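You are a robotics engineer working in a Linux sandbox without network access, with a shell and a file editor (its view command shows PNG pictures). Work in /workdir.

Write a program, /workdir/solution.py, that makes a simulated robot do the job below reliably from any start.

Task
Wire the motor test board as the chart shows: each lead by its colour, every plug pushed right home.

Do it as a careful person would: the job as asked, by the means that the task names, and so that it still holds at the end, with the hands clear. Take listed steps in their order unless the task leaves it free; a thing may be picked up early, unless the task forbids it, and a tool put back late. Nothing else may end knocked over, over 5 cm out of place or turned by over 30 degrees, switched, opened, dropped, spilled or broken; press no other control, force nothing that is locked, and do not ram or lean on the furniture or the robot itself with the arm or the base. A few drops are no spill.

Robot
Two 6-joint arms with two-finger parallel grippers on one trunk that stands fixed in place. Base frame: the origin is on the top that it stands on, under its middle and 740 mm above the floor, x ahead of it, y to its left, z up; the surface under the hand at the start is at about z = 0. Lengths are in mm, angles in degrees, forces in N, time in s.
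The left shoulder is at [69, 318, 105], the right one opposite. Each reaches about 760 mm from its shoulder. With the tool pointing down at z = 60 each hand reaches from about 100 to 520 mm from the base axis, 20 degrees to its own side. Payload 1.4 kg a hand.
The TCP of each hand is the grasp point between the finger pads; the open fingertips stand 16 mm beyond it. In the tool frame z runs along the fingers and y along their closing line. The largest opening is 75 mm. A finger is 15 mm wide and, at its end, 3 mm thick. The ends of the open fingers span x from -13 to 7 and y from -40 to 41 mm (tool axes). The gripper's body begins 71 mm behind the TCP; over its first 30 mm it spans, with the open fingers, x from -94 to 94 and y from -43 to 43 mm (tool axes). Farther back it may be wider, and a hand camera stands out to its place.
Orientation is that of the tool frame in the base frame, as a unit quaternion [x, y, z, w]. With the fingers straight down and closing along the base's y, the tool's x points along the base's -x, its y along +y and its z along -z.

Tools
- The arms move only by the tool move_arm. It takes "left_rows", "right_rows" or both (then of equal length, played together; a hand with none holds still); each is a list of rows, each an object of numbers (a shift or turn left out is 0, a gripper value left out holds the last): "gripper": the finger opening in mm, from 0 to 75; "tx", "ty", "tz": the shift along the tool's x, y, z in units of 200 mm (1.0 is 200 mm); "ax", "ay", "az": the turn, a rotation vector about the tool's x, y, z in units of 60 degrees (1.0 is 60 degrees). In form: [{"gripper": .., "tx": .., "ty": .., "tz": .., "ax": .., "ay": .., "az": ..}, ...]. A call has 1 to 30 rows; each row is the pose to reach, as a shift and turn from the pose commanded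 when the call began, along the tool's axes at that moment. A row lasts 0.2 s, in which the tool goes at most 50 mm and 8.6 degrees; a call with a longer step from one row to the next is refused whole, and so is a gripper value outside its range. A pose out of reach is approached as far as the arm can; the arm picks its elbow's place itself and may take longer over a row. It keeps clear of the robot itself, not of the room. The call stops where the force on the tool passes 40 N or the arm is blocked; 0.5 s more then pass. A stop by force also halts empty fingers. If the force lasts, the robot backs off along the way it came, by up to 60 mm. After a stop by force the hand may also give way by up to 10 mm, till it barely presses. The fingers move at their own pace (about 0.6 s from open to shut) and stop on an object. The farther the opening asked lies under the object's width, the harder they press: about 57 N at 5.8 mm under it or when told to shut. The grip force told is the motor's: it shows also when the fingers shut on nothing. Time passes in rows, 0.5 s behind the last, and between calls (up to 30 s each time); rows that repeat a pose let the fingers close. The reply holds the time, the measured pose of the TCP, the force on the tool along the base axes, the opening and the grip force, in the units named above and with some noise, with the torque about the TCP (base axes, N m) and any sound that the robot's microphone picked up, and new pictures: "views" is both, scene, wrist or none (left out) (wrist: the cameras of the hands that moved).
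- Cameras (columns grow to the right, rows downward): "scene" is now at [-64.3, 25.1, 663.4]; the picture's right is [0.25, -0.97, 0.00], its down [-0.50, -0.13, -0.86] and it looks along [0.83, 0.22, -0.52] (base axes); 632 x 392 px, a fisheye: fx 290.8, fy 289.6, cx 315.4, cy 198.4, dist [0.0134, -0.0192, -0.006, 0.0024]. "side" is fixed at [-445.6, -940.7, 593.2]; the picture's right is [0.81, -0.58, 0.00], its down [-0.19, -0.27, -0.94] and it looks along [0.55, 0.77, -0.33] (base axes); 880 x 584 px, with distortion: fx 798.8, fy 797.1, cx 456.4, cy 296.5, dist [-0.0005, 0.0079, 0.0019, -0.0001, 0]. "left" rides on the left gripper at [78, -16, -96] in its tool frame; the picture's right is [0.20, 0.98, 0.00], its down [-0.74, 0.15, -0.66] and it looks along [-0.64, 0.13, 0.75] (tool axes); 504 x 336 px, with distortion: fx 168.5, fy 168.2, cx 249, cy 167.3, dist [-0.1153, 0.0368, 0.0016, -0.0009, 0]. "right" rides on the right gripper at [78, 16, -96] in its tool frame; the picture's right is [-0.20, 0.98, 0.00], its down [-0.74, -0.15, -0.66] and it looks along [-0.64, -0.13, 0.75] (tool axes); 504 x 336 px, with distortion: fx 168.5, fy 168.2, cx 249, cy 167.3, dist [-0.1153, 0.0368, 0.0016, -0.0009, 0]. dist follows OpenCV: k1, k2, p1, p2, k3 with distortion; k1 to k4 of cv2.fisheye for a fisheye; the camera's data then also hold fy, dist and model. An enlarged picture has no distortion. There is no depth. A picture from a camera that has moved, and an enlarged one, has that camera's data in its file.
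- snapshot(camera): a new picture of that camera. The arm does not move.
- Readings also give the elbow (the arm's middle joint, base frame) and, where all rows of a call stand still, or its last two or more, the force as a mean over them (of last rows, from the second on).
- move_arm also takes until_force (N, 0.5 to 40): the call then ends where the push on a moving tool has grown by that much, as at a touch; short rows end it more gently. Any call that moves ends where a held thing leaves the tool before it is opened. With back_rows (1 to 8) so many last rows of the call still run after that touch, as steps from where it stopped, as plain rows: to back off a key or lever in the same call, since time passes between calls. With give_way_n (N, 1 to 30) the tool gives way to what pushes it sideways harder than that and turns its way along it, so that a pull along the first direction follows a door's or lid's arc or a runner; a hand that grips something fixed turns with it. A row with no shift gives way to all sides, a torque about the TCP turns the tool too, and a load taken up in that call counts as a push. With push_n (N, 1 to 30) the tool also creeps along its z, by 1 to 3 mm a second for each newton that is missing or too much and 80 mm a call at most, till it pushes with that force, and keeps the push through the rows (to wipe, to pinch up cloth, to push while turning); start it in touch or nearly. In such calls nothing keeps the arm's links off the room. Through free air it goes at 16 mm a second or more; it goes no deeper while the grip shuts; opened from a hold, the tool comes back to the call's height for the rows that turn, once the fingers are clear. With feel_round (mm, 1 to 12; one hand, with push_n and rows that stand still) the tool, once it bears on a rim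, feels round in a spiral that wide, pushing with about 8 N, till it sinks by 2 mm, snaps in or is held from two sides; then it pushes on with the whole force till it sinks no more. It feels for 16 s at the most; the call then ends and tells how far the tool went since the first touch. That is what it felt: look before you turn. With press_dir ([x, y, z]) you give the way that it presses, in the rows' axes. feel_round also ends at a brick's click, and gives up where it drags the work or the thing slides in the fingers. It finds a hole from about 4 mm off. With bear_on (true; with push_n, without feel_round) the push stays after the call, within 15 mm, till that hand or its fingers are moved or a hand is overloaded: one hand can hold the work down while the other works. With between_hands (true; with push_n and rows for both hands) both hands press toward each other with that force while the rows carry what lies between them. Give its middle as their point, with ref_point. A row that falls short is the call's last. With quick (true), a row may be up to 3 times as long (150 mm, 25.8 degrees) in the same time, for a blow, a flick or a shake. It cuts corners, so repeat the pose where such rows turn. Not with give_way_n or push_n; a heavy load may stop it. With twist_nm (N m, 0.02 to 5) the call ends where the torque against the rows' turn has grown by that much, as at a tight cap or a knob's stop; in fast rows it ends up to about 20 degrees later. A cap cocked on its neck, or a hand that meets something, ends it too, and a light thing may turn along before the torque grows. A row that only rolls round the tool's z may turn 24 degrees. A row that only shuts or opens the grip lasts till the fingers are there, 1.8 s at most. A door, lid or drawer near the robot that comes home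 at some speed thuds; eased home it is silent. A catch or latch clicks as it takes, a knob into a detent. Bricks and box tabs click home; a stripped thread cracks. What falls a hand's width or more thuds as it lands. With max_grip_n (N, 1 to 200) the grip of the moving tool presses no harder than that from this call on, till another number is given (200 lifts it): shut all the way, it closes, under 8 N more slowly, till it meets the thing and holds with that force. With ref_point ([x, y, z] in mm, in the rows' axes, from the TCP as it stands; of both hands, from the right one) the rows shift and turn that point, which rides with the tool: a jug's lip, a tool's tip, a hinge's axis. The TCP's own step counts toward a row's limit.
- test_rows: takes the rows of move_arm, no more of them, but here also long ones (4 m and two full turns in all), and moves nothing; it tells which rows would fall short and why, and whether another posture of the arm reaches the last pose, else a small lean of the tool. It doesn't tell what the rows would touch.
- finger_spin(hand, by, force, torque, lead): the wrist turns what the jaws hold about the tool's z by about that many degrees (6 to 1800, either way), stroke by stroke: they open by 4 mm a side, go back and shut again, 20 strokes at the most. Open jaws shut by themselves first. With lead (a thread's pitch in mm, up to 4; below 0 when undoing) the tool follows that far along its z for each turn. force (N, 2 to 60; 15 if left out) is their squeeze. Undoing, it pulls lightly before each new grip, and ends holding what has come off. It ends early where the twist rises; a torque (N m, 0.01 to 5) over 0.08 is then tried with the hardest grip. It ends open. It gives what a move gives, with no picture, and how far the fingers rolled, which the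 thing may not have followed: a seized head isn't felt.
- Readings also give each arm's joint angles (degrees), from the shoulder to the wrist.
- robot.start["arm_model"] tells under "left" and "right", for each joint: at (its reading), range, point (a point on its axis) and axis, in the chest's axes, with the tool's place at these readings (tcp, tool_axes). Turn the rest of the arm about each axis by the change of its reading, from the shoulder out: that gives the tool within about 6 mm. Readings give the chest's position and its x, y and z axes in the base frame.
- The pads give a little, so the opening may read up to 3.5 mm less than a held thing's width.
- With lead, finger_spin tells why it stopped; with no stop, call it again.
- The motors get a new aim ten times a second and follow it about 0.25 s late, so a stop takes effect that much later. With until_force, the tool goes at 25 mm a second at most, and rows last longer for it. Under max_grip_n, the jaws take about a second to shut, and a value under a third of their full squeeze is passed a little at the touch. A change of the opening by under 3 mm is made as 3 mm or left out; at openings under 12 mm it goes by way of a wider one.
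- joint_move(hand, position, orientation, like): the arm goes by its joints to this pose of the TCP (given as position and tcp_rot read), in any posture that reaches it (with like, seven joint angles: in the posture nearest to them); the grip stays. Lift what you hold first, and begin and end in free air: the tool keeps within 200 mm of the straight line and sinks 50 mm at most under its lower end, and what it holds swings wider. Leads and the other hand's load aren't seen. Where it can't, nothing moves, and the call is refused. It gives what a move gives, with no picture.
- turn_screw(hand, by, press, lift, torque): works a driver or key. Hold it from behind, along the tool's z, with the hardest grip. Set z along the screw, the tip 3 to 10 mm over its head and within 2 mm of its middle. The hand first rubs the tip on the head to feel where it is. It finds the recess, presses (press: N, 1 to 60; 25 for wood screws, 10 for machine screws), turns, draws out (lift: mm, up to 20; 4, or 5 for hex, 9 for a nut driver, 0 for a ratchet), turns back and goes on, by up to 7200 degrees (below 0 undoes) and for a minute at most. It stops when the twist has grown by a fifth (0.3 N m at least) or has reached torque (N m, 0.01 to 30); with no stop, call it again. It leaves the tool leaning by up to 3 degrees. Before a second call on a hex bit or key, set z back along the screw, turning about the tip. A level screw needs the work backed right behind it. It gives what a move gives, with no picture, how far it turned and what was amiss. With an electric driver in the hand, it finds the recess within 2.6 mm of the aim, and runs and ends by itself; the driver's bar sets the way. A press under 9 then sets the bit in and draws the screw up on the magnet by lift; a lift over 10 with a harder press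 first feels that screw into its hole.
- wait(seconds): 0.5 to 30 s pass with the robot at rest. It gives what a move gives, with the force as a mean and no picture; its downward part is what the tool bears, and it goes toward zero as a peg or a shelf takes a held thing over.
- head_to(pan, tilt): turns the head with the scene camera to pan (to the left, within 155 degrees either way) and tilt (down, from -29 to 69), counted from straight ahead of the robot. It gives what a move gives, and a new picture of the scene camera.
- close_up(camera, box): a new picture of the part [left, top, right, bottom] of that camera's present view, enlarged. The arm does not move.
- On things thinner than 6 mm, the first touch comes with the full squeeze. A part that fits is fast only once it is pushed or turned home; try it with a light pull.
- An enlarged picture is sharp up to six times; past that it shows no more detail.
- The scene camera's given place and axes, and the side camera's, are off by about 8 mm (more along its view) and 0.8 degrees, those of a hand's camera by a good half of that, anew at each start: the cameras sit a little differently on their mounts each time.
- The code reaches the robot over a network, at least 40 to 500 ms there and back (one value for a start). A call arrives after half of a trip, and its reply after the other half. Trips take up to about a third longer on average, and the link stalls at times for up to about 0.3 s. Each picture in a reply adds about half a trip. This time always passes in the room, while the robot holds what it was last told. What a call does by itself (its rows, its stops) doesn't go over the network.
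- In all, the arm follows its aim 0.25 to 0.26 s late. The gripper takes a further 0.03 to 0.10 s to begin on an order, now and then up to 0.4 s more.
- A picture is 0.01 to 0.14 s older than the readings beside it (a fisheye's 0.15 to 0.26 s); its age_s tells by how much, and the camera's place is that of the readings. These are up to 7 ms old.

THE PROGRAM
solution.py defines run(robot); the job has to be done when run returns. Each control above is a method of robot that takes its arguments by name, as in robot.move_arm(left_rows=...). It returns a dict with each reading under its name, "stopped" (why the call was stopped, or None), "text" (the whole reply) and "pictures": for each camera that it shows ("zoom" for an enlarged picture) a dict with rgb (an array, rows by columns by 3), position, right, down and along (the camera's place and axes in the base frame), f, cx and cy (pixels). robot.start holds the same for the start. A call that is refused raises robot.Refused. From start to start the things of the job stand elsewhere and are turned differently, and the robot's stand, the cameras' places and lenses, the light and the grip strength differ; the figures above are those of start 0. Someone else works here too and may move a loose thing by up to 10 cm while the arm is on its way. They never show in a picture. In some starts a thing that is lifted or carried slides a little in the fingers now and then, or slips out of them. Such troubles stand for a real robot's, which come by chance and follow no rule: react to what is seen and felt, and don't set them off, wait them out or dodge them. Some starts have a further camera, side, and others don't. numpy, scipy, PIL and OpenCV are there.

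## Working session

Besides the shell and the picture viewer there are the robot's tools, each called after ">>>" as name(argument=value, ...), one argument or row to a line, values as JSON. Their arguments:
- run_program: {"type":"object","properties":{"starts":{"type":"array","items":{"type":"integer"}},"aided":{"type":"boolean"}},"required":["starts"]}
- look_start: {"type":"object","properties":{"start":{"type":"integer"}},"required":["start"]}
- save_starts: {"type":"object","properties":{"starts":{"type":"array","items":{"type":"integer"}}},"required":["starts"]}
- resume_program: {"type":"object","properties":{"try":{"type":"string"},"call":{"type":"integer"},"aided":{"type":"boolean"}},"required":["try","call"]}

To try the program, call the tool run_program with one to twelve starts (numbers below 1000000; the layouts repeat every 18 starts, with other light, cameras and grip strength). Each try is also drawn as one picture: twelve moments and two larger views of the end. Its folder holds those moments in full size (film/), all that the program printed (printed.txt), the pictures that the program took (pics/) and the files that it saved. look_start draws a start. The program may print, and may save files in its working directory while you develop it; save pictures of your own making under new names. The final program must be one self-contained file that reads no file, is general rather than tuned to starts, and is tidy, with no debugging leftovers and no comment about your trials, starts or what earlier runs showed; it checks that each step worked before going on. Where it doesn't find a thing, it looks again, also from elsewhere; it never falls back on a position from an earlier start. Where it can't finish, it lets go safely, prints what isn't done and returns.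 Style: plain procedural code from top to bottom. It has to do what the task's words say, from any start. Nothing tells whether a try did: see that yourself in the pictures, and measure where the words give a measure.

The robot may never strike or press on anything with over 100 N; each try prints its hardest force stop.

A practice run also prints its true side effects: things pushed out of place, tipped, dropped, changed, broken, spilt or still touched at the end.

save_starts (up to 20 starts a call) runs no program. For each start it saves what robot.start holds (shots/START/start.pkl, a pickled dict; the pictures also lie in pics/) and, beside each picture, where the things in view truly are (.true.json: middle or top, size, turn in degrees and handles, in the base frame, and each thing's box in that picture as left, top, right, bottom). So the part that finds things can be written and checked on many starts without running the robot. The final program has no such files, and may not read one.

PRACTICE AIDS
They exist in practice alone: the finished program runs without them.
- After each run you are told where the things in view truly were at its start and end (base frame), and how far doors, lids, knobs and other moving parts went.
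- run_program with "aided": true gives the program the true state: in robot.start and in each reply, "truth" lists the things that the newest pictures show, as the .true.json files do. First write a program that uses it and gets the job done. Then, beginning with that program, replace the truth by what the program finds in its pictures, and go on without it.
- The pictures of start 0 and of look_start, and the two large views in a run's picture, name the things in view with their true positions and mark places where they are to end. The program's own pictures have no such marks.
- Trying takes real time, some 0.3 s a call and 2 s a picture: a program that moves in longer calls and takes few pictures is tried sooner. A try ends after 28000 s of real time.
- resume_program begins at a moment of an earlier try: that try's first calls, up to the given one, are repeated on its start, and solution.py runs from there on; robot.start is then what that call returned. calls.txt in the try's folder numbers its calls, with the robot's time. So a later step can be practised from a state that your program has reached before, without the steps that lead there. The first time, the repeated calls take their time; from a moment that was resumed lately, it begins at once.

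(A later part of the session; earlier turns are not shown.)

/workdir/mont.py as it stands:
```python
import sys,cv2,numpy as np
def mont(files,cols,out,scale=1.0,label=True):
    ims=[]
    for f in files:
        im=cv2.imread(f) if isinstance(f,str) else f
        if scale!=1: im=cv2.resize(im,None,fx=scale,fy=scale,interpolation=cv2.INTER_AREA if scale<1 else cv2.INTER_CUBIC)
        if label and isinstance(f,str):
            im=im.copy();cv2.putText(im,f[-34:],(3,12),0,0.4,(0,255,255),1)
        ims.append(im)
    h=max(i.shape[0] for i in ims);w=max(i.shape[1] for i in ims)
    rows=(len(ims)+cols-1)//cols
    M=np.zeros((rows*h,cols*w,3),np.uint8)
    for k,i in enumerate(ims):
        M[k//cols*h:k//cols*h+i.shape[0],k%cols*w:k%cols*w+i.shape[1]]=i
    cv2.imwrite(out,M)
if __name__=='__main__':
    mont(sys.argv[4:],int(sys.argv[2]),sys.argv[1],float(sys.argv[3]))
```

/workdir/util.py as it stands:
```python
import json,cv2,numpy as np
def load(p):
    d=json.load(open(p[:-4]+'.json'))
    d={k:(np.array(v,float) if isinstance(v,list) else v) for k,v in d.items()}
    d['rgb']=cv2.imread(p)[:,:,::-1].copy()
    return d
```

```bash
cd /workdir && cat src/p9_run.py; cat m3.py m7.py
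```

```text
# ---------------------------------------------------------------- the job

def empty_sockets(job, colour):
    """The sockets that a lead has yet to go into, the outer one first."""
    return sorted(set(job["wiring"][colour]) - set(job["seated"]), key=lambda name: -length(SOCKETS[name]))


def filled_sockets(job, colour):
    return [name for name in job["wiring"][colour] if name in job["seated"]]


def look_for(job, colour, place, size):
    """The loose plugs of a colour that the head sees round a place, each with how clear it is."""
    place = at_height(place, 0)
    tethers = [socket_place(job["board"], name) for name in filled_sockets(job, colour)]
    found = [(plug, quality) for plug, quality in find_plugs(job, look_from_head(job, place, size), colour, place, size + 30)
             if all(length(plug[0] - other) > 12 for other in job["mistaken"])
             and all(length(plug[0] - tether) < 280 for tether in tethers)]
    if size <= 150:
        return found
    closer = []
    for (middle, _), _ in found[:3]:
        if all(quality < 0.7 for _, quality in closer):
            closer += look_for(job, colour, middle, 150)
    return closer


def locate(job, colour):
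    """The loose plugs of a colour; the head looks where they last were, then all over, round the arms."""
    x, y, _ = job["board"]
    tethers = [socket_place(job["board"], name) for name in filled_sockets(job, colour)]
    wide = tethers or [(450, y + 440), (220, y + 450), (480, y - 420), (x, y), (200, y - 420)]
    looks = [(place, 150, stance) for place in job["last seen"].get(colour, []) for stance in STANCES]
    looks += [(place, 330, stance) for stance in STANCES[:3 - len(tethers)] for place in wide]
    found, done = [], []
    for place, size, stance in looks:
        if any(place is other for other in done):
            continue
        hand = "left" if place[1] > 0 else "right"
        park(job, other_hand(hand))
        park(job, hand, stance)
        found = distinct_plugs(job, found + look_for(job, colour, place, size), colour)
        if size <= 150 and in_sight(job, {"place": job["eye"]}, ball(at_height(place, 0), 50)).all():
            done.append(place)
        elif size <= 150 and stance != STANCES[-1] and all(length(plug[0] - place) > 50 for plug, _ in found):
            continue
        enough = 0.5 if size <= 150 and colour in HUES else 0 if place is wide[-1] else 0.7
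        if any(quality > enough for _, quality in found):
            job["last seen"][colour] = [found[0][0][0]]
            return [plug for plug, quality in found[:2 - len(tethers)] if quality > 0.65 * found[0][1]]
    job["mistaken"].clear()
    return []


def search_by_hand(job, colour):
    """The loose plugs of a colour that a hand's camera shows from above where they last were."""
    for place in job["last seen"].get(colour, []):
        place = at_height(place, 20)
        hand = min(HANDS, key=lambda each: reach_of(each, place))
        outward = unit(at_height(place - ARM_BASE[hand], 0))
        poses = [true_pose(job, hand, raised(job, hand, (place - back * outward, tool_rotation(heading(outward), 10)), 180))
                 for back in (30, 70, 110, 150)]
        park(job, other_hand(hand))
        found = look_closely(job, hand, colour, max(poses, key=lambda pose: clear(job, hand, pose, 40, 25)), place, 170)
        if found:
            return [plug for plug, quality in found[:2] if quality > 0.8 * found[0][1]]
    return []


def take_plug(job, colour, stuck):
    """Get a plug of a lead into a hand: a loose one or, to lay the lead afresh, the one that is plugged in."""
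    hands, filled = takers(job, empty_sockets(job, colour)[0]), filled_sockets(job, colour)
    choices = []
    for search in () if filled and stuck else (search_by_hand, locate) if job["tries"] == 3 else (locate, search_by_hand):
        choices = [(plan_grasp(job, hand, plug)[0], hand, plug) for plug in search(job, colour) for hand in HANDS]
        choices = [choice for choice in choices if choice[0] < (430 if filled else np.inf)]
        if choices:
            break
    if choices:
        _, hand, plug = min(choices, key=lambda choice: choice[0] + 200 * (choice[1] not in hands))
    elif filled and takers(job, filled[0]):
        hand = takers(job, filled[0])[0]
    else:
        raise Trouble("no loose plug is in sight and within reach")
    park(job, other_hand(hand))
    job["busy"] = hand
    return hand, pick(job, hand, colour, plug) if choices else pull_out(job, hand, filled[0])


def next_plug(job, colour, stuck):
    """Put a plug into the first of its lead's empty sockets, or else move it to where that can be done."""
    hand, held = take_plug(job, colour, stuck)
    sockets = empty_sockets(job, colour)
    hands = takers(job, sockets[0]) or [hand]
    if not (hand in hands and firmly_held(job, hand, held) and find_wall(job, hand, held, job["wiring"][colour])):
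        put_down(job, hand, held, colour, hand if hand in hands else hands[0])
        return
    if len(sockets) == 2:
        lay_other_plug(job, hand, colour, sockets)
    held, view = stand_up(job, hand, held, colour)
    plug_in(job, hand, held, colour, view, sockets[0])
    job["seated"][sockets[0]] = colour
    job["tries"] = 0
    let_go(job, hand)


def free_hand(job, colour):
    """After a mishap, put down whatever the busy hand holds and draw it off."""
    hand = job["busy"]
    job["last seen"][colour] = [true_pose(job, hand)[0], *job["last seen"].get(colour, [])[:1]]
    with contextlib.suppress(Trouble):
        if holds_lead(job, hand):
            set_grip(job, hand, 0)
            put_down(job, hand, job["held"], colour, hand)
            return
    with contextlib.suppress(Trouble):
        let_go(job, hand)


def wire(job, colour):
    """Plug in both ends of a lead, trying again after each mishap."""
    job["tries"] = 0
    for _ in range(14):
        try:
            if not empty_sockets(job, colour):
                return
            inspect(job)
            job["tries"] += 1
            next_plug(job, colour, job["tries"] % 5 == 0)
        except Trouble as trouble:
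            print(f"{colour} lead: {trouble}")
            free_hand(job, colour)


def new_job(robot):
    job = {"robot": robot, "reply": robot.start, "whole": robot.start["pictures"], "sounds": [],
           "seated": {}, "last seen": {}, "trails": {}, "mistaken": [], "failed grasps": [],
           "busy": "left", "held": held_at(PAD, HELD_ANGLE), "tether": None,
           "wiring": {}, "chart": None, "walls": [], "heaps": np.zeros((200, 400))}
    job["eye"] = as_view(job["whole"]["scene"])["place"]
    job["command"] = {hand: read_joints(job, hand) for hand in HANDS}
    job["camera"] = {hand: in_frame(as_view(job["whole"][hand]), read_pose(job, hand)) for hand in HANDS}
    return job


def prepare(job):
    """Find the board, read the chart and calibrate; returns whether all that worked."""
    cameras = ("scene",) + HANDS
    job.update(offset=dict.fromkeys(HANDS, np.zeros(6)), shift=dict.fromkeys(HANDS, np.zeros(3)),
               mount=dict.fromkeys(cameras, np.zeros(6)), balance={camera: np.ones(3) for camera in cameras})
    try:
        find_board(job)
        for hand in HANDS:
            park(job, hand)
            anchor(job, hand)
        survey(job)
        calibrate(job)
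        survey(job)
        remember_board(job)
    except Trouble as trouble:
        print(f"Getting ready: {trouble}")
        return False
    return True


def lead_order(job):
    """Far sockets before near ones, and inner before outer."""
    first = {colour: SOCKETS[names[0]] for colour, names in job["wiring"].items()}
    return sorted(first, key=lambda colour: (-first[colour][0], abs(first[colour][1])))


def run(robot):
    job = new_job(robot)
    if not any(prepare(job) for _ in range(3)):
        print("Not done: no lead is plugged in.")
        return
    for _ in range(3):
        for colour in lead_order(job):
            wire(job, colour)
        with contextlib.suppress(Trouble):
            inspect(job)
        missing = [f"{colour} into {name}" for colour in job["wiring"] for name in empty_sockets(job, colour)]
        if not missing:
            print("The board is wired as the chart shows.")
            return
    print("Not done: " + ", ".join(missing) + ".")
def hook(name,after=None,before=None):
    f=globals()[name]
    def g(*a,**k):
        if before: before(*a,**k)
        r=f(*a,**k)
        if after: after(r,*a,**k)
        return r
    globals()[name]=g
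def B(job,p): return to_board(job['board'],p).round().astype(int)
def f1(x): return round(float(x),1)
_print=print
def log(*a): _print(f"[{D['n']} t{D['job']['reply']['clock']:.0f} r{time.time()-D['t0']:.0f}]",*a,file=D['f'],flush=True)
class Enough(BaseException): pass
def print(*a):
    log('!!',*a);D['troubles']=D.get('troubles',0)+1
    if 'Traceback' in str(a) or 'File' in str(a): _print(*a)
def tr(job): return [(B(job,t['centre']).tolist(),t.get('tilt')) for t in true_plugs(D['c'])]
def begin(job,c,s):
    D.update(c=c);call(job,'wait',seconds=.5);save(job,f"job{D['n']}");log('==',c,empty_sockets(job,c),'stuck'*s)
    if D.get('troubles',0)>=TROUBLES or time.time()-D['t0']>SECONDS: raise Enough
hook('solve_calibration',lambda r,job,s,t:log('cal',round(r,2),job['board'],list(t),[len(v) for v in s.values()]))
hook('next_plug',before=begin)
hook('track_board',lambda r,job:(D['b'] is job['board'] or log('  board moved',job['board']-D['b']),rec('board',job,r[0])),lambda job:D.update(b=job['board']))
hook('pull_out',lambda r,job,h,n:log(' pulled',h,n,*D['steps']),lambda *a:D.update(steps=[]))
hook('set_grip',lambda r,job,h,o,force=200:o==0 and force==200 and traceback.extract_stack()[-3].name in('pick','pull_out') and log('  shut',opening(job,h),tool_point(true_pose(job,h),PAD)-D['aim']))
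hook('free_hand',before=lambda job,c:log('  free',opening(job,job['busy']),*D.get('steps',[])))
hook('find_plugs',lambda r,job,v,c,near,rad:(rec('hand' if rad<100 else 'head',job,v,near=near,radius=rad,colour=c),log('  see',rad,[(B(job,p[0]).tolist(),round(heading(p[1])),round(float(q),2)) for p,q in r[:3]])))
def stereo(r,job,vs,c,near,rad):
    rec('hand',job,vs[1],near=near,radius=rad,colour=c,other=dict(vs[0],rgb=np.uint8(np.clip(vs[0]['rgb']+.5,0,255))))
    log('  ste',rad,[(B(job,p[0]).tolist(),round(heading(p[1])),round(np.degrees(np.arccos(-p[1][2]))),round(float(q),2)) for p,q in r[:3]],'T',[t for t in tr(job) if length(t[0]-B(job,near))<rad+20])
hook('triangulate_plugs',stereo)
def hang(r,job,h,pose,height=None,hanging=0,**k):
    if hanging and HANG: rec('end',job,look_from_head(job,true_pose(job,h)[0]-100*UP,170))
HANG=1
hook('travel',hang)
hook('pick',lambda r,job,h,c,p,*a:log(' picked',h,hinge(r),round(held_angle(r)),opening(job,h)))
hook('put_down',lambda r,job,*a:log(' put down',B(job,job['last seen'][D['c']][0])))
hook('lay_other_plug',lambda r,job,*a:log(' laid',B(job,job['last seen'][D['c']][0])))
hook('look_at_held',lambda r,job,h,held:rec('held',job,r,hand=h,colour=D['c'],held=held))
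hook('fit_held',lambda r,v,c,held,*a:log('  held',hinge(r[0]),f1(held_angle(r[0])),'exp',f1(held_angle(held)),round(float(r[1]),2),opening(D['job'],D['job']['busy']),tr(D['job'])))
def step(r,job,h,p):
    held,w=D['sw'];q=tool_point(true_pose(job,h),hinge(held))-w[0];D['steps'].append(f"{q@w[1]-PIN_RADIUS:.0f},{q[2]:.0f},{(job['command'][h]-read_joints(job,h))[3]:.1f},{opening(job,h)}")
hook('press_on',lambda *a:'swing' in [f.name for f in traceback.extract_stack()] and step(*a))
hook('swing',lambda r,job,h,held,w:log('  swung at',B(job,w[0]),round(heading(w[1])),*D['steps']),lambda job,h,held,w:D.update(sw=(held,w),steps=[]))
hook('socket_near',lambda r,v,g:D.update(sq=r[1]))
hook('touch_and_look',lambda r,job,h,held,c,v,s,az,side:log('  touch az',round(az),'hinge',hinge(r[0]),'socket off',(r[1]-s)[:2],round(D['sq'],2)))
hook('come_down',lambda r,job,h,p,t,tol,b:D.update(aim=t) or tol<1 and log('  down',tool_point(true_pose(job,h),p)-t))
hook('pushing',lambda r,h,j,p,f:D['steps'].append(f"{TOP-tool_point(true_pose(D['job'],h),p)[2]:.1f}/{D['job']['reply'][h+'_ft_force'][2]:.0f}"))
hook('anchor',before=lambda job,h:log('  anchor',h,job['command'][h]-read_joints(job,h)))
hook('plan_grasp',lambda r,job,h,p,like=None:like and r[1] and log('  plan',h,round(r[0]),r[2],read_joints(job,h).round()))
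hook('push_home',lambda r,job,h,held,az,s:log('  push',r,tool_point(true_pose(job,h),pin_end(held))-s,job['sounds'],*D['steps']),lambda *a:D.update(steps=[]))
def main(job):
    D['job']=job;D['f']=open('log.txt','w')
    try:
        if not job['wiring']: prepare(job)
        if 'looks' not in job: job['chart']=(job['board'],job['chart'][0]);[park(job,h) for h in HANDS];remember_board(job)
        for c in ORDER or lead_order(job): wire(job,c)
    except Enough: pass
    if holds_lead(job,job['busy']): let_go(job,job['busy'])
    inspect(job)
    rec('end',job,look_from_head(job,from_board(job['board'],[20,0,40]),230))
    _print(len(job['seated']),'seated',D.get('troubles',0),'troubles',round(time.time()-D['t0']),'s')
ORDER=None;TROUBLES=4;SECONDS=1200
TROUBLES=12;SECONDS=3600
```

```bash
cd /workdir && cat src/p3_cam.py; cat dbg.py; cat ev.py; cat show.py
```

```text
# ---------------------------------------------------------------- cameras

def as_view(picture):
    """A picture with its pinhole model: place, axes (as columns) and lens matrix."""
    return {"rgb": picture["rgb"], "place": np.array(picture["position"], float),
            "axes": np.array([picture["right"], picture["down"], picture["along"]], float).T,
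            "lens": np.array([[picture["f"], 0, picture["cx"]],
                              [0, picture.get("fy", picture["f"]), picture["cy"]], [0, 0, 1.0]])}


def to_pixel(view, points):
    seen = (np.asarray(points, float) - view["place"]) @ (view["axes"] @ view["lens"].T)
    return seen[..., :2] / np.maximum(seen[..., 2:], 1e-3)


def sight(view, pixels):
    return unit(at_height(pixels, 1) @ np.linalg.inv(view["axes"] @ view["lens"].T))


def on_level(view, pixels, z):
    rays = sight(view, pixels)
    return view["place"] + rays * (z - view["place"][2]) / np.minimum(rays[..., 2:], -1e-3)


def in_picture(view, points, border=0):
    pixels = to_pixel(view, points)
    return ((pixels >= border) & (pixels < np.array(view["rgb"].shape[1::-1]) - border)).all(-1)


def sample(image, pixels):
    """Interpolated image values at any array of pixels."""
    count = pixels.size // 2
    grid = np.zeros((count // 1024 + 1, 1024, 2), np.float32)
    grid.reshape(-1, 2)[:count] = np.clip(pixels.reshape(-1, 2), -9, 9999)
    values = cv2.remap(image, grid, None, cv2.INTER_LINEAR, borderMode=cv2.BORDER_REPLICATE)
    return values.reshape(grid.size // 2, -1)[:count].reshape(pixels.shape[:-1] + image.shape[2:])


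def level_grid(low, high, step, z):
    xs, ys = np.arange(low[0], high[0], step), np.arange(low[1], high[1], step)
    return at_height(np.stack(np.meshgrid(xs, ys, indexing="ij"), -1), z)


def remounted(view, error):
    """The view of a camera that sits off its given place by a shift and a turn in its own axes."""
    return dict(view, place=view["place"] + view["axes"] @ error[:3], axes=view["axes"] @ turn(error[3:]))


def in_frame(view, pose):
    return dict(view, place=(view["place"] - pose[0]) @ pose[1], axes=pose[1].T @ view["axes"])


def out_of_frame(view, pose):
    return dict(view, place=pose[0] + pose[1] @ view["place"], axes=pose[1] @ view["axes"])


def close_up(job, camera, rays):
    """An enlarged picture that takes in the rays (in the camera's axes)."""
    whole = job["whole"][camera]
    size = np.array(whole["rgb"].shape[1::-1], float)
    rays = unit(rays)
    rays[:, 2] = np.maximum(rays[:, 2], 0.4)
    lens = (np.zeros(3), np.zeros(3), as_view(whole)["lens"], np.array(whole["dist"], float))
    project = cv2.fisheye.projectPoints if whole.get("model") == "fisheye" else cv2.projectPoints
    pixels = project(rays[None], *lens)[0].reshape(-1, 2)
    shape = np.ones(2) if camera == "scene" else size / size[0]
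    half = shape * np.clip((np.ptp(pixels, axis=0) / shape).max(), size[0] / 6, (size / shape).min()) / 2
    middle = np.clip((pixels.min(0) + pixels.max(0)) / 2, half, size - half)
    box = np.round(np.r_[middle - half, middle + half]).astype(int).tolist()
    view = as_view(call(job, "close_up", camera=camera, box=box)["pictures"]["zoom"])
    view["rgb"] = (view["rgb"] * job["balance"][camera]).astype(np.float32)
    return remounted(view, job["mount"][camera])


def ball(middle, radius):
    return middle + radius * np.vstack([np.eye(3), -np.eye(3)])


def look_from_head(job, target, radius):
    """Turn the head to a place and take an enlarged picture of its surroundings."""
    way = target - job["eye"]
    tilt = np.degrees(np.arctan2(-way[2], length(way[:2])))
    reply = call(job, "head_to", pan=float(heading(way)), tilt=float(min(tilt, 68)))
    whole = remounted(as_view(reply["pictures"]["scene"]), job["mount"]["scene"])
    middle = (target - whole["place"]) @ whole["axes"]
    return close_up(job, "scene", ball(middle, radius))


def hand_camera(job, hand, pose):
    """The hand's camera, without a new picture, if the tool stood at a pose."""
    return out_of_frame(remounted(job["camera"][hand], job["mount"][hand]), pose)


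def look_from_hand(job, hand, points):
    """An enlarged picture from a hand's camera that takes in the points."""
    pose = true_pose(job, hand)
    camera = hand_camera(job, hand, pose)
    view = close_up(job, hand, (points - camera["place"]) @ camera["axes"])
    return dict(view, place=camera["place"], axes=camera["axes"])


# ---------------------------------------------------------------- sockets

def find_discs(view, low, high):
    """Places at the sockets' height that look like a small disc on a plain ground."""
    step = 0.8
    grid = level_grid(low, high, step, TOP)
    image = cv2.GaussianBlur(sample(np.log(view["rgb"] + 12), to_pixel(view, grid)), (0, 0), 0.5)

    def shifted(way):
        return cv2.warpAffine(image, np.c_[np.eye(2), -way / step], image.shape[1::-1])

    def gap(first, second):
        return cv2.transform(cv2.absdiff(first, second), np.ones((1, 3)) / 3)

    contrast, uneven, last = np.inf, 0, shifted(5 * circle(12)[-1])
    for way in circle(12):
        outside = shifted(5 * way)
        contrast = np.minimum(contrast, np.maximum(gap(outside, shifted(1.8 * way)), gap(outside, shifted(2.9 * way))))
        uneven, last = uneven + gap(outside, last) / 12, outside
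    score = (contrast - uneven) * in_picture(view, grid, 4)
    peaks = (score == ndimage.maximum_filter(score, 11)) & (score > 0.04)
    return grid[peaks][np.argsort(-score[peaks])[:40]]


def disc_middle(view, guess):
    """The middle of a socket's rim near a guess, or None if no such rim shows."""
    image = cv2.GaussianBlur(view["rgb"], (0, 0), 0.6)
    ways, radii = at_height(circle(32), 0), np.arange(1.5, 5.6, 0.1)
    middle = guess
    for _ in range(3):
        rings = sample(image, to_pixel(view, middle + radii[:, None, None] * ways))
        gap = np.abs(rings - np.median(rings[-8:], 0)).mean(-1)
        rim = radii[::-1][np.argmax(gap[::-1] > 0.35 * gap[:-10].max(0), 0)]
        fit = least_squares(lambda c: rim - c[2] - ways[:, :2] @ c[:2], [0, 0, np.median(rim)],
                            loss="cauchy", f_scale=0.15)
        middle = middle + at_height(fit.x, 0)
    return middle if 2.8 < fit.x[2] < 4.7 and np.mean(np.abs(fit.fun) < 0.3) > 0.7 else None


def socket_near(view, guess):
    """The middle of a socket, even a half hidden one, near a guess in a close picture; and how clear it is."""
    image = cv2.GaussianBlur(np.log(view["rgb"] + 15), (0, 0), 0.9)
    ways = at_height(circle(24), 0)

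    def score(shifts):
        rings = at_height(shifts, 0)[:, None, None] + np.array([2.8, 3.6, 4.4])[:, None, None] * ways
        hole, rim, block = np.moveaxis(sample(image, to_pixel(view, guess + rings)), 1, 0)
        steps = np.array([length(hole - rim), length(rim - block)])
        return np.sqrt((steps / (steps + 0.4)).prod(0)).mean(1) - 0.001 * length(shifts) ** 2

    grid = level_grid((-9, -9), (9, 9), 0.3, 0).reshape(-1, 3)[:, :2]
    shift, clearness = best_of(score, grid[score(grid).argmax()], [0.15, 0.15], 3, 50)
    return guess + at_height(shift, 0), clearness


def match_pattern(discs, near=None):
    """How many discs the socket pattern explains at best, the board's pose then, and where it puts the sockets."""
    seen, model = discs[:, :2] @ [1, 1j], PATTERN @ [1, 1j]
    i, j = np.nonzero(~np.eye(len(seen), dtype=bool))
    best = (0, None, None)
    for a, b in itertools.combinations(range(len(model)), 2):
        spin = (seen[i] - seen[j]) / (model[a] - model[b])
        shift = seen[i] - spin * model[a]
        likely = (np.abs(np.abs(spin) - 1) < 0.15) & (np.abs(np.angle(spin, deg=True)) < 60)
        if near is not None:
            likely &= (np.abs(shift - near[:2] @ [1, 1j]) < 60) & (np.abs(np.angle(spin, deg=True) - near[2]) < 14)
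        if likely.any():
            spin, shift = spin[likely], shift[likely]
            placed = spin[:, None] * model + shift[:, None]
            fits = np.maximum(0, 1 - (np.abs(placed[..., None] - seen).min(2) / 5) ** 2).sum(1)
            k = fits.argmax()
            if fits[k] > best[0]:
                best = (fits[k], np.array([shift[k].real, shift[k].imag, np.angle(spin[k], deg=True)]),
                        at_height(np.c_[placed[k].real, placed[k].imag], TOP))
    return best


def find_sockets(view, near):
    """The pixel of each socket that a roughly known camera shows of a roughly known board."""
    pixels = to_pixel(view, find_discs(view, near[:2] - [170, 210], near[:2] + [220, 210]))
    trials = []
    for pitch, roll in itertools.product((0, -4, 4), repeat=2):
        leaning = dict(view, axes=turn([roll, pitch, 0]) @ view["axes"])
        middle = at_height(near, TOP)
        leaning["place"] = view["place"] + middle - on_level(leaning, to_pixel(view, middle), TOP)
        trials.append((*match_pattern(on_level(leaning, pixels, TOP), near), leaning))
    fit, _, places, leaning = max(trials, key=lambda trial: trial[0])
    found, discs = {}, on_level(leaning, pixels, TOP)
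    for name, place in zip(SOCKETS, places if fit > 4.5 else []):
        misses = length(discs - place)
        middle = disc_middle(leaning, discs[misses.argmin()]) if misses.min() < 7 else None
        if middle is not None:
            found[name] = to_pixel(leaning, middle)
    return found


def find_board(job):
    """Set the board's rough pose from the head's pictures."""
    for target in ([350, 80, 0], [350, 350, 0], [350, -250, 0], [550, 80, 0]):
        target = np.array(target, float)
        view = look_from_head(job, target, 380)
        fit, board, _ = match_pattern(find_discs(view, target - [260, 400, 0], target + [260, 400, 0]))
        if fit > 7:
            job["board"] = board
            job["balance"]["scene"] *= white_balance([(view, find_sockets(view, board), None)])
            return
    raise Trouble("the board is not in sight")


# ---------------------------------------------------------------- calibration

def fingertips(gap):
    """The points of the fingertips, in the tool's frame, that stand out most in its camera's picture."""
    return np.array([[6.3, side * (gap / 2 + 1.7), 15.5] for side in (-1, 1)])


def tip_pixels(view, gap):
    """Where the two dark, narrow fingertips end in a picture."""
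    light = cv2.GaussianBlur(np.log(view["rgb"][..., 1] + 15), (0, 0), 0.7)
    across, ahead = np.meshgrid(np.arange(-22, 22, 0.1), np.arange(-22, 22, 0.1))
    places, patches, scores = [], [], []
    for tip in fingertips(gap):
        forward = unit(np.cross([0, 1, 0], tip - view["place"]))
        places.append(tip + across[..., None] * [0, 1, 0] + ahead[..., None] * forward * np.sign(forward[2]))
        patches.append(sample(light, to_pixel(view, places[-1])))
        inside, outside = ([np.roll(patches[-1], (-on, -aside), (0, 1)) for aside, on in probes] for probes in (
            ((0, -8), (0, -20), (0, -35)), ((0, 10), (-25, 5), (25, 5), (-42, -15), (42, -15))))
        scores.append(np.sort(outside, 0)[:2].mean(0) - np.max(inside, 0))
    # A camera that sits off its place shifts both tips alike.
    both = sum(ndimage.maximum_filter(score, 31) for score in scores) * (np.hypot(across, ahead) < 18)
    common = np.hypot(across - across.flat[both.argmax()], ahead - ahead.flat[both.argmax()]) < 3
    pixels = []
    for place, patch, score in zip(places, patches, scores):
        row, column = np.unravel_index((score * common).argmax(), score.shape)
        row += np.diff(patch[row - 12:row + 13, column]).argmax() - 12
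        steps = np.diff(patch[row - 6, column - 32:column + 33])
        pixels.append(to_pixel(view, place[row, column + (steps[:32].argmin() + steps[32:].argmax() - 31) // 2]))
    return np.array(pixels)


def find_fingertips(job, hand):
    """Show the fingers against the bright driver block: (view in the tool's frame, opening, pixels of the tips)."""
    middle = from_board(job["board"], [17, 0, TOP])
    azimuth, views = heading(middle - ARM_BASE[hand]), []
    poses = [(middle + 36 * UP - (12 + tilt) * direction(azimuth), tool_rotation(azimuth, tilt))
             for tilt in (0, 10, 20, 30, 38)]
    position, rotation = next((pose for pose in poses if slack(job, hand, pose) > 4), poses[-1])
    travel(job, hand, (position + 15 * UP, rotation), 100, grip=50)
    for aside in (-7, 7):
        slide(job, hand, (position + aside * direction(azimuth + 60), rotation))
        pose = true_pose(job, hand)
        views.append(in_frame(look_from_hand(job, hand, pose[0] + fingertips(105) @ pose[1].T), pose))
    view = dict(views[0], rgb=np.maximum(views[0]["rgb"], views[1]["rgb"]))
    return view, opening(job, hand), tip_pixels(view, opening(job, hand))


def calibration_poses(job, hand, count):
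    """Poses with a good view of the sockets, as unlike each other as can be."""
    sockets = from_board(job["board"], at_height(PATTERN, TOP))
    poses = []
    for aside, least in ((0, 8), (50, 8), (100, 7), (150, 7)):
        target = from_board(job["board"], [35, -MIRROR[hand] * aside, 0])
        for azimuth, tilt, z, back in itertools.product(range(-150, 151, 15), (0, 15, 30, 42), (110, 170),
                                                        (20, 70, 120, 170)):
            pose = (target + z * UP - back * direction(azimuth), tool_rotation(azimuth, tilt))
            rays = unit(sockets - hand_camera(job, hand, pose)["place"])
            x, y, z = (rays @ pose[1]).T
            seen = (rays[:, 2] < -0.5) & (x < 0) & (-x < 0.65 * z) & (np.abs(y) < z)
            if seen.sum() >= least and slack(job, hand, pose) > 3 and clear(job, hand, pose, 75, 25):
                poses.append(pose)
        if len(poses) >= 4 * count:
            break
    if not poses:
        return []
    angles = np.array([joints_of(hand, pose) for pose in poses]) * [1, 1, 1, 1, 1.5, 0.6]
    chosen = [int(length(angles - angles.mean(0)).argmax())]
    while len(chosen) < min(count, len(poses)):
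        chosen.append(int(length(angles[:, None] - angles[chosen]).min(1).argmax()))
    return [poses[k] for k in sorted(chosen, key=lambda k: angles[k, 5])]


def white_balance(sightings):
    """Channel gains that give the driver block its known green around its sockets."""
    colours = [np.median(sample(view["rgb"], to_pixel(view, on_level(view, found[name], TOP)
                                                      + at_height(7 * circle(16), 0))), 0)
               for view, found, _ in sightings for name in found if name in ("1", "2", "3", "4", "POWER")]
    gains = DRIVER_GREEN / np.median(unit(colours), 0)
    return gains / gains.mean()


def solve_calibration(job, sightings, tips):
    """Fit the board's pose, the cameras' mounts and the joints' offsets to all that was seen."""
    spread = np.r_[30, 30, 4, [8] * 3, [0.7] * 3, ([4] * 3 + [0.45] * 3) * 2,
                   [0.5, 0.8, 1.2, 2.5, 2.5, 2.5] * 2, [10, 10, 5] * 2]
    rough = job["board"]

    def misfit(guess):
        values = guess * spread
        job["board"] = rough + values[:3]
        job["mount"] = dict(zip(("scene",) + HANDS, values[3:21].reshape(3, 6)))
        job["offset"] = dict(zip(HANDS, values[21:33].reshape(2, 6)))
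        job["shift"] = dict(zip(HANDS, values[33:].reshape(2, 3)))
        errors = [guess]
        for camera, seen in sightings.items():
            for view, found, joints in seen:
                if camera == "scene":
                    model = remounted(view, job["mount"][camera])
                else:
                    model = dict(hand_camera(job, camera, true_pose(job, camera, joints)), lens=view["lens"])
                places = from_board(job["board"], at_height([SOCKETS[name] for name in found], TOP))
                angles = (to_pixel(model, places) - list(found.values())) / view["lens"][0, 0]
                errors.append(angles.ravel() / (0.0005 if camera == "scene" else 0.004))
        for hand, (view, gap, pixels) in tips.items():
            angles = (to_pixel(remounted(view, job["mount"][hand]), fingertips(gap)) - pixels) / view["lens"][0, 0]
            errors.append(angles.ravel() / 0.001)
        return np.concatenate(errors)

    fit = least_squares(misfit, np.zeros(len(spread)), loss="soft_l1", f_scale=2.5)
    return np.sqrt(np.mean(misfit(fit.x) ** 2))


def calibrate(job):
    """Look at the sockets with every camera and learn how the readings differ from the truth."""
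    view = look_from_head(job, from_board(job["board"], [20, 0, TOP]), 190)
    sightings = {"scene": [(view, find_sockets(view, job["board"]), None)]}
    tips = {}
    for hand in HANDS:
        sightings[hand] = []
        for pose in calibration_poses(job, hand, 6):
            travel(job, hand, pose, grip=75)
            settle(job, hand)
            view = look_from_hand(job, hand, from_board(job["board"], at_height(PATTERN * 1.15, TOP)))
            found = find_sockets(view, job["board"])
            if len(found) >= 5:
                sightings[hand].append((view, found, read_joints(job, hand)))
        if len(sightings[hand]) < 2:
            raise Trouble(f"the {hand} hand's camera does not show the sockets")
        job["balance"][hand] *= white_balance(sightings[hand])
        tips[hand] = find_fingertips(job, hand)
        park(job, hand)
    if solve_calibration(job, sightings, tips) > 1.5:
        solve_calibration(job, sightings, {})
        raise Trouble("the cameras do not agree on where the board is")




# ======== development only
import pickle,time,traceback,glob,os
np.set_printoptions(precision=1,suppress=True,linewidth=200)
D={'steps':[],'n':0,'rec':[],'t0':time.time(),'log':[],'truth':[]}
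_call=call
def call(job,control,**kw):
    t=time.time();D['n']+=1
    r=_call(job,control,**kw)
    if r.get('truth') and r.get('pictures'): D['truth']=r['truth']
    odd=[l for l in r['text'].split('\n') if l and not l.startswith(('left','right','chest','head','clock','Picture','picture','truth'))]
    D['log'].append((D['n'],control,round(time.time()-t,1),r.get('clock'),odd))
    odd=[o[:170] for o in odd if not o.startswith('stops so far')]
    if odd and control not in('close_up','head_to','snapshot'): log('   >>',odd,[f.name for f in traceback.extract_stack()[-7:-1] if f.name not in('g','drive','move')] if odd!=['heard: snap'] else '')
    return r
def state(job): return pickle.loads(pickle.dumps({k:v for k,v in job.items() if k not in('looks','robot','whole','heaps','reply','camera')}|{'reply':{k:v for k,v in job['reply'].items() if k!='pictures'}}))
def rec(kind,job,view=None,**kw):
    if view is not None: view=dict(view,rgb=np.uint8(np.clip(view['rgb']+.5,0,255)))
    D['rec'].append(dict(kind=kind,n=D['n'],view=view,truth=D['truth'],job=state(job),**kw))
def true_plugs(colour,near=None):
    T=[t for t in D['truth'] if t['name']==colour+' plug']
    if near is not None: T.sort(key=lambda t:length(np.array(t['centre'])-near))
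    return T
def say(job,*a): print(f"[{D['n']} t{job['reply']['clock']:.0f} r{time.time()-D['t0']:.0f}]",*a)
def save(job,name):
    pickle.dump(({k:v for k,v in job.items() if k!='robot'},D['n']),open(name+'.pkl','wb'))
def restore(robot):
    for f in sorted(glob.glob('/workdir/runs/*/job*.pkl'))[::-1]:
        job,n=pickle.load(open(f,'rb'))
        if all(np.allclose(job['reply'][h+k],robot.start[h+k],atol=a) for h in HANDS for k,a in(('_position',.35),('_joint angles',.11))) and abs(job['reply']['clock']-robot.start['clock'])<1.5:
            job={**new_job_keys(),**job,'robot':robot};D['n']=n;return job
def run(robot):
    job=new_job(robot) if robot.start['clock']<0.5 else restore(robot)
    try: main(job)
    except Exception: print(traceback.format_exc()[-300:])
    finally:
        pickle.dump((D['rec'],{k:job[k] for k in('heaps','camera')}),open('rec.pkl','wb'));pickle.dump(D['log'],open('log.pkl','wb'))
def new_job_keys():
    class R: start=pickle.load(open('/workdir/shots/0/start.pkl','rb'))
    return new_job(R)
# python3 ev.py RUNPREFIX : one line per attempt
import glob,re,sys
for d in sorted(glob.glob(f'runs/{sys.argv[1]}*/log.txt')):
    print('#',d[5:-8]);cur=[];out=[]
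    for l in open(d):
        m=re.match(r'\[(\d+) t\d+ r\d+\] *(.*)',l)
        if not m: continue
        n,t=m.groups();t=re.sub(' +',' ',t)
        if t.startswith('=='): cur=[n+':'+t.split()[1][:3]+str(t.count(',')+1)];out.append(cur)
        elif t.startswith('picked'): cur.append(t.split()[1][0]+t.split()[-2])
        elif t.startswith('put down'): cur.append('put')
        elif t.startswith('pulled'): cur.append('PULL')
        elif t.startswith('ste 1'): cur.append('hov'+('0' if '[] T' in t else ''))
        elif t.startswith('swung'): cur.append('sw')
        elif t.startswith('touch'): cur.append('t')
        elif t.startswith('down'): cur[-1]+='.'
        elif t.startswith('push'): cur.append('OK' if 'True' in t else 'push-')
        elif t.startswith('board moved'): cur.append('BOARD'+t[11:])
        elif t.startswith('>>') and 'pull_out' not in t and 'snap' not in t: cur.append('<'+re.sub(r'stopped in row \d+ \(\w+ hand\): |heard: ','',t[5:])[:16]+'>')
        elif t.startswith('!!'): cur.append('!'+t.split(': ',1)[-1].replace('the plug ','').replace('the ','')[:22])
    print(' | '.join(' '.join(c) for c in out))
# python3 show.py RUN:n,n,... ... : recorded views at/before these calls
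from off import *
ims=[]
for a in sys.argv[1:]:
    run,ns=a.split(':');R=[r for r in recs(run) if r['dir']==run]
    for n in ns.split(','):
        kind={'h':'hand','e':'head','d':'held','b':'board','z':'end'}[n[0]];r=[r for r in R if r['kind']==kind and r['n']<=int(n[1:])][-1];v=r['view'];job=r['job']
        im=bgr(v);g=min(2.2,110/np.median(im));im=np.uint8(np.clip(im*max(g,1),0,255));txt=''
        if 'other' in r:
            o=dict(r['other'],rgb=np.float32(r['other']['rgb']));i2=np.uint8(np.clip(bgr(o)*max(g,1),0,255))
            for p,q in triangulate_plugs(job,[o,v],r['colour'],r['near'],r['radius']): draw_plug(im,v,p);draw_plug(i2,o,p);txt+=f' {q:.2f}'
            im=np.hstack([i2,im])
        elif kind in('hand','head'):
            for p,q in find_plugs(job,v,r['colour'],r['near'],r['radius']): draw_plug(im,v,p);txt+=f' {q:.2f}'
            cv2.drawMarker(im,tuple(np.int32(to_pixel(v,r['near']))),(0,255,255),0,10)
        if kind=='held':
            f,c=fit_held([v],r['colour'],r['held'],3,8);draw_plug(im,v,f);txt=f' {held_angle(f):.0f} {c:.2f}'
        im=cv2.resize(im,None,fx=(k:=int(os.environ.get('H',280))/im.shape[0]),fy=k,interpolation=cv2.INTER_AREA);cv2.putText(im,f"{run[9:]}/{r['n']}{txt}",(3,16),0,.55,(0,255,255),2);ims.append(im)
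rows=[[]]
for im in ims:
    if sum(i.shape[1] for i in rows[-1])+im.shape[1]>1700: rows.append([])
    rows[-1].append(im)
rows=[np.hstack(r) for r in rows];W=max(r.shape[1] for r in rows)
cv2.imwrite('v/a.png',np.vstack([np.pad(r,((0,0),(0,W-r.shape[1]),(0,0))) for r in rows]))
```

```bash
cd /workdir && python3 ev.py 046 | cut -c1-170
```

```text
# 046_start0
73:yel2 l93 sw t. OK | 132:yel1 l72 sw t. OK | 188:gre2 r65 put | 216:gre2 l65 !cannot be stood up put | 249:gre2 hov l67 sw !has slipped in fingers | 312:gre2 l134 put |
# 046_start1
75:yel2 l128 put | 112:yel2 l59 sw t. OK | 164:yel1 l57 sw t. OK | 221:gre2 l121 put | 257:gre2 l69 sw t. OK | 312:gre1 l79 sw t. OK | 372:blu2 l84 sw t. OK | 446:blu1 l7
# 046_start13
75:yel2 l135 put | 104:yel2 !fingers did not close  | 132:yel2 hov l61 put | 166:yel2 l63 sw t. OK | 225:yel1 l56 sw t. OK | 286:gre2 r64 put | 315:gre2 l61 sw t. OK | 36
# 046_start9
75:yel2 l78 sw t. OK | 131:yel1 l87 !has slipped in fingers put | 164:yel1 l94 sw sw sw !cannot be stood up put | 218:yel1 hov l96 sw sw t. OK | 282:gre2 r80 sw t. OK | 3
```

```bash
cd /workdir && python3 ev.py 046; cat off.py; cat lg.py
```

```text
# 046_start0
73:yel2 l93 sw t. OK | 132:yel1 l72 sw t. OK | 188:gre2 r65 put | 216:gre2 l65 !cannot be stood up put | 249:gre2 hov l67 sw !has slipped in fingers | 312:gre2 l134 put | 333:gre2 l25 t. OK | 381:gre1 !fingers did not close  | 403:gre1 l89 put | 427:gre1 hov l84 sw t. OK | 488:blu2 l97 sw t. OK | 555:blu1 l80 sw t. OK | 613:whi2 r65 put | 643:whi2 l64 sw !has slipped in fingers put | 692:whi2 hov l80 sw t. OK | 752:whi1 !fingers did not close  | 778:whi1 hov !fingers did not close  | 825:whi1 hov !fingers did not close  | 862:whi1 hov !is not where it seemed | 910:whi1 PULL t.. OK | 955:whi1 !fingers did not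 close  | 978:whi1 !fingers did not close  | 1005:whi1 hov !is not where it seemed | 1024:whi1 l131 put | 1061:whi1 PULL t. OK | 1102:whi1 l88 sw <the force on the> !stopped in row 1 (left | 1152:bla2
# 046_start1
75:yel2 l128 put | 112:yel2 l59 sw t. OK | 164:yel1 l57 sw t. OK | 221:gre2 l121 put | 257:gre2 l69 sw t. OK | 312:gre1 l79 sw t. OK | 372:blu2 l84 sw t. OK | 446:blu1 l74 sw t. OK | 502:whi2 r71 put | 534:whi2 l93 sw t. OK | 594:whi1 l86 sw t. OK | 656:bla2 l93 sw t. OK | 732:bla1 !fingers did not close  | 765:bla1 <the force on the> !stopped in row 1 (left put | 798:bla1 hov l88 put | 828:bla1 l88 put | 856:bla1 PULL t. OK | 893:bla1 !is not where it seemed | 914:bla1 hov PULL t. OK BOARD [ 1.3 -0.7 0.4] | 971:bla1 hov PULL t. OK | 1026:bla1 <the left forearm> <the left forearm> <the left forearm> !stopped in row 3 (left | 1058:bla1 !is not where it seemed | 1087:bla1 hov !is not where it seemed | 1112:bla1 hov !is not where it seemed | 1146:bla1 PULL t. OK | 1185:red2 l85 sw t. OK | 1241:red1 l89 put | 1282:red1 hov l69 sw t. OK
# 046_start13
75:yel2 l135 put | 104:yel2 !fingers did not close  | 132:yel2 hov l61 put | 166:yel2 l63 sw t. OK | 225:yel1 l56 sw t. OK | 286:gre2 r64 put | 315:gre2 l61 sw t. OK | 369:gre1 !fingers did not close  | 401:gre1 hov l-64 put | 430:gre1 hov !is not where it seemed | 450:gre1 !fingers did not close  | 476:gre1 PULL t. OK | 517:gre1 !fingers did not close  | 538:gre1 l69 sw t. OK | 593:blu2 l98 sw t. OK | 654:blu1 l69 sw !has slipped in fingers put | 700:blu1 l66 sw t. OK | 758:whi2 !is not where it seemed | 775:whi2 r64 put | 819:whi2 hov l86 sw t. OK | 890:whi1 l63 sw t. OK | 953:bla2 l98 sw !has slipped in fingers put | 1015:bla2 hov !is not where it seemed | 1052:bla2 hov0 hov !is not where it seemed | 1077:bla2 hov !is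 not where it seemed | 1128:bla2 hov !is not where it seemed | 1170:bla2
# 046_start9
75:yel2 l78 sw t. OK | 131:yel1 l87 !has slipped in fingers put | 164:yel1 l94 sw sw sw !cannot be stood up put | 218:yel1 hov l96 sw sw t. OK | 282:gre2 r80 sw t. OK | 346:gre1 r90 put | 377:gre1 r78 sw t... OK | 447:blu2 l64 sw t. OK | 505:blu1 l87 sw t. OK | 563:whi2 r94 sw t.... OK | 644:whi1 r90 sw sw sw t. OK | 734:bla2 l61 sw sw sw !has slipped in fingers put | 817:bla2 l62 !has slipped in fingers put | 870:bla2 hov l60 <the held thing l> !stopped in row 1 (left | 922:bla2 r90 sw t.. OK | 1007:bla1 !fingers did not close  | 1039:bla1 !is not where it seemed | 1062:bla1 hov !fingers did not close  | 1094:bla1 hov PULL t. OK | 1150:bla1 l97 !cannot be stood up put | 1182:bla1 l46 !cannot be stood up put | 1213:bla1 hov l62 <the held thing l> !stopped in row 1 (left | 1263:bla1 !is not where it seemed | 1291:bla1
import glob,pickle,time,os,sys
exec(''.join(open(f).read() for f in sorted(glob.glob('src/p*.py'))))
from util import load
from mont import mont
np.set_printoptions(precision=1,suppress=True,linewidth=200)
def draw_plug(im,view,plug,col=(255,0,255)):
    m,w=plug;side=unit(np.cross(w,m-view['place']))
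    P=np.vstack([m+PLUG_ALONG[:,None]*w+PLUG_RADIUS[:,None]*side,(m+PLUG_ALONG[:,None]*w-PLUG_RADIUS[:,None]*side)[::-1]])
    cv2.polylines(im,[np.int32(np.clip(to_pixel(view,P),-9999,9999)*16)],True,col,1,16,4)
def bgr(view): return np.uint8(np.clip(view['rgb'],0,255))[:,:,::-1].copy()
def recs(run):
    for d in sorted(glob.glob(f'runs/{run}*')):
        if not os.path.exists(d+'/rec.pkl'): continue
        R,x=pickle.load(open(d+'/rec.pkl','rb'))
        for r in R:
            r['job'].update(x);r['dir']=d[5:]
            if r['view']: r['view']['rgb']=np.float32(r['view']['rgb'])
            yield r
def tplugs(r,c): return [np.array(t['centre']) for t in r['truth'] if t['name']==c+' plug']

def draw_board(im,view,board):
    for x0,x1,y0,y1,z in [PLATE,*BLOCKS,*MOTORS]:
        P=from_board(board,np.array([[x0,y0,z],[x1,y0,z],[x1,y1,z],[x0,y1,z],[x0,y0,z]]));P=np.vstack([np.linspace(a,b,40) for a,b in zip(P,P[1:])])
        for u in to_pixel(view,P)[in_picture(view,P)]: cv2.circle(im,tuple(np.int32(u)),1,(0,255,255),-1)
def crop(im,view,p,mm,size=336):
    u=to_pixel(view,p);k=size/2/(mm*view['lens'][0,0]/length(p-view['place']));return cv2.warpAffine(im,np.array([[k,0,size/2-k*u[0]],[0,k,size/2-k*u[1]]]),(size,size))
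COLOURS=[*HUES,"white","black"]
# python3 lg.py RUN a b : log lines of calls a..b
import sys,re
for l in open(f'/workdir/runs/{sys.argv[1]}/log.txt'):
    m=re.match(r'\[(\d+) t\d+ r\d+\] *(.*)',l)
    if m and int(sys.argv[2])<=int(m.group(1))<=int(sys.argv[3]) and not m.group(2).endswith(('0 []',"snap'] ")): print(m.group(1),re.sub(' +',' ',m.group(2))[:int(sys.argv[4]) if len(sys.argv)>4 else 170])
```

```bash
cd /workdir && export OMP_NUM_THREADS=1 && python3 lg.py 046_start0 216 312 200; python3 lg.py 046_start0 643 692 200; H=260 python3 show.py 046_start0:d240,d290,d296,d300,d670,d680 046_start9:d150,d156,d185,d195,d205
```

```text
216 == green ['C', '3'] 
218 see 180 [([-3, -321, 6], -110, 1.08), ([71, -324, 6], -91, 1.06)]
224 ste 55 [([0, -322, 5], -111, 90, 0.95)] T [([71, -323, 6], 90), ([-3, -321, 6], 90)]
224 plan left 0 28 [ 44. 34. 85. 51. 68. 111.]
230 shut 10.5 [0.1 0.7 2. ]
231 picked left [-1.3 0. 13.5] 65 10.5
235 laid [ 41 -168 30]
239 held [-0. 0.2 13.8] 67.1 exp 65.4 0.7 10.5 [([71, -174, 19], 74), ([73, -31, 61], 46)]
239 !! green lead: the plug cannot be stood up
239 free 10.5 2.8/5 5.1/10 10.3/17 11.3/21
245 put down [100 250 6]
249 == green ['C', '3'] 
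255 ste 170 [([109, 249, 9], 11, 73, 0.53)] T [([110, 253, 6], 90)]
261 ste 55 [([113, 254, 5], 8, 83, 0.51)] T [([110, 253, 6], 90)]
261 plan left 275 28 [-35. -4. 138. 11. 77. 104.]
267 ste 55 [([109, 252, 5], 1, 90, 0.97), ([112, 237, 32], 20, 57, 0.34)] T [([110, 253, 6], 90)]
267 plan left 46 28 [-29. 25. 90. 64. 87. 109.]
273 ste 55 [([110, 253, 5], 2, 90, 0.82)] T [([110, 253, 6], 90)]
273 plan left 45 28 [-40. 14. 114. 44. 68. 108.]
277 shut 9.8 [ 2.4 -0.9 -0. ]
278 picked left [-3.5 0. 10.4] 67 9.8
283 laid [ 41 -168 30]
287 held [ 2.5 -0.2 12.1] 73.6 exp 66.7 0.65 9.8 [([78, -78, 17], 90), ([66, -31, 58], 54)]
302 swung at [ 59 -30 21] 0 25,15,0.2,10.8 22,20,1.2,10.8 19,22,2.6,10.8 17,25,3.0,10.8 13,30,3.5,10.8 11,30,4.1,10.8 7,30,4.6,10.8 4,31,4.9,10.8 -24,25,1.2,0.0
303 held [-0.1 0.5 5.2] 20.0 exp 24.0 0.43 0.0 [([80, -78, 17], 90), ([71, -25, 56], 19)]
305 held [ 4.1 -0.6 13.2] 54.0 exp 24.0 0.54 0.0 [([82, -79, 17], 90), ([72, -26, 84], 19)]
305 !! green lead: the plug has slipped in the fingers
305 free 0.0 25,15,0.2,10.8 22,20,1.2,10.8 19,22,2.6,10.8 17,25,3.0,10.8 13,30,3.5,10.8 11,30,4.1,10.8 7,30,4.6,10.8 4,31,4.9,10.8 -24,25,1.2,0.0
312 == green ['C', '3'] 
643 == white ['D', '4'] 
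645 see 180 [([130, -370, 9], -60, 1.02), ([-1, -320, 6], -127, 0.77)]
651 ste 55 [([-1, -322, 5], -127, 89, 1.0)] T []
651 plan left -1 28 [43. 45. 64. 68. 66. 91.]
655 shut 10.5 [ 0.8 -1.6 1.7]
656 picked left [-2.5 0. 12.2] 64 10.5
660 laid [ 41 -244 30]
664 held [-1.9 0.1 12. ] 65.4 exp 64.2 0.71 10.5 []
676 swung at [ 59 -90 21] 0 23,18,0.1,11.2 19,24,1.4,11.5 17,25,2.5,11.5 13,27,3.2,11.5 10,29,3.5,11.5 -6,27,1.9,10.8
677 held [-1.7 -0.1 12.8] -5.8 exp 24.0 0.5 9.8 []
679 held [-2.7 -0.3 9.5] 1.9 exp 24.0 0.41 9.8 []
681 held [-2.9 -0.6 10.5] 26.1 exp 24.0 0.29 9.8 []
681 !! white lead: the plug has slipped in the fingers
681 free 9.8 23,18,0.1,11.2 19,24,1.4,11.5 17,25,2.5,11.5 13,27,3.2,11.5 10,29,3.5,11.5 -6,27,1.9,10.8
687 put down [ 0 -320 6]
692 == white ['D', '4'] 
```

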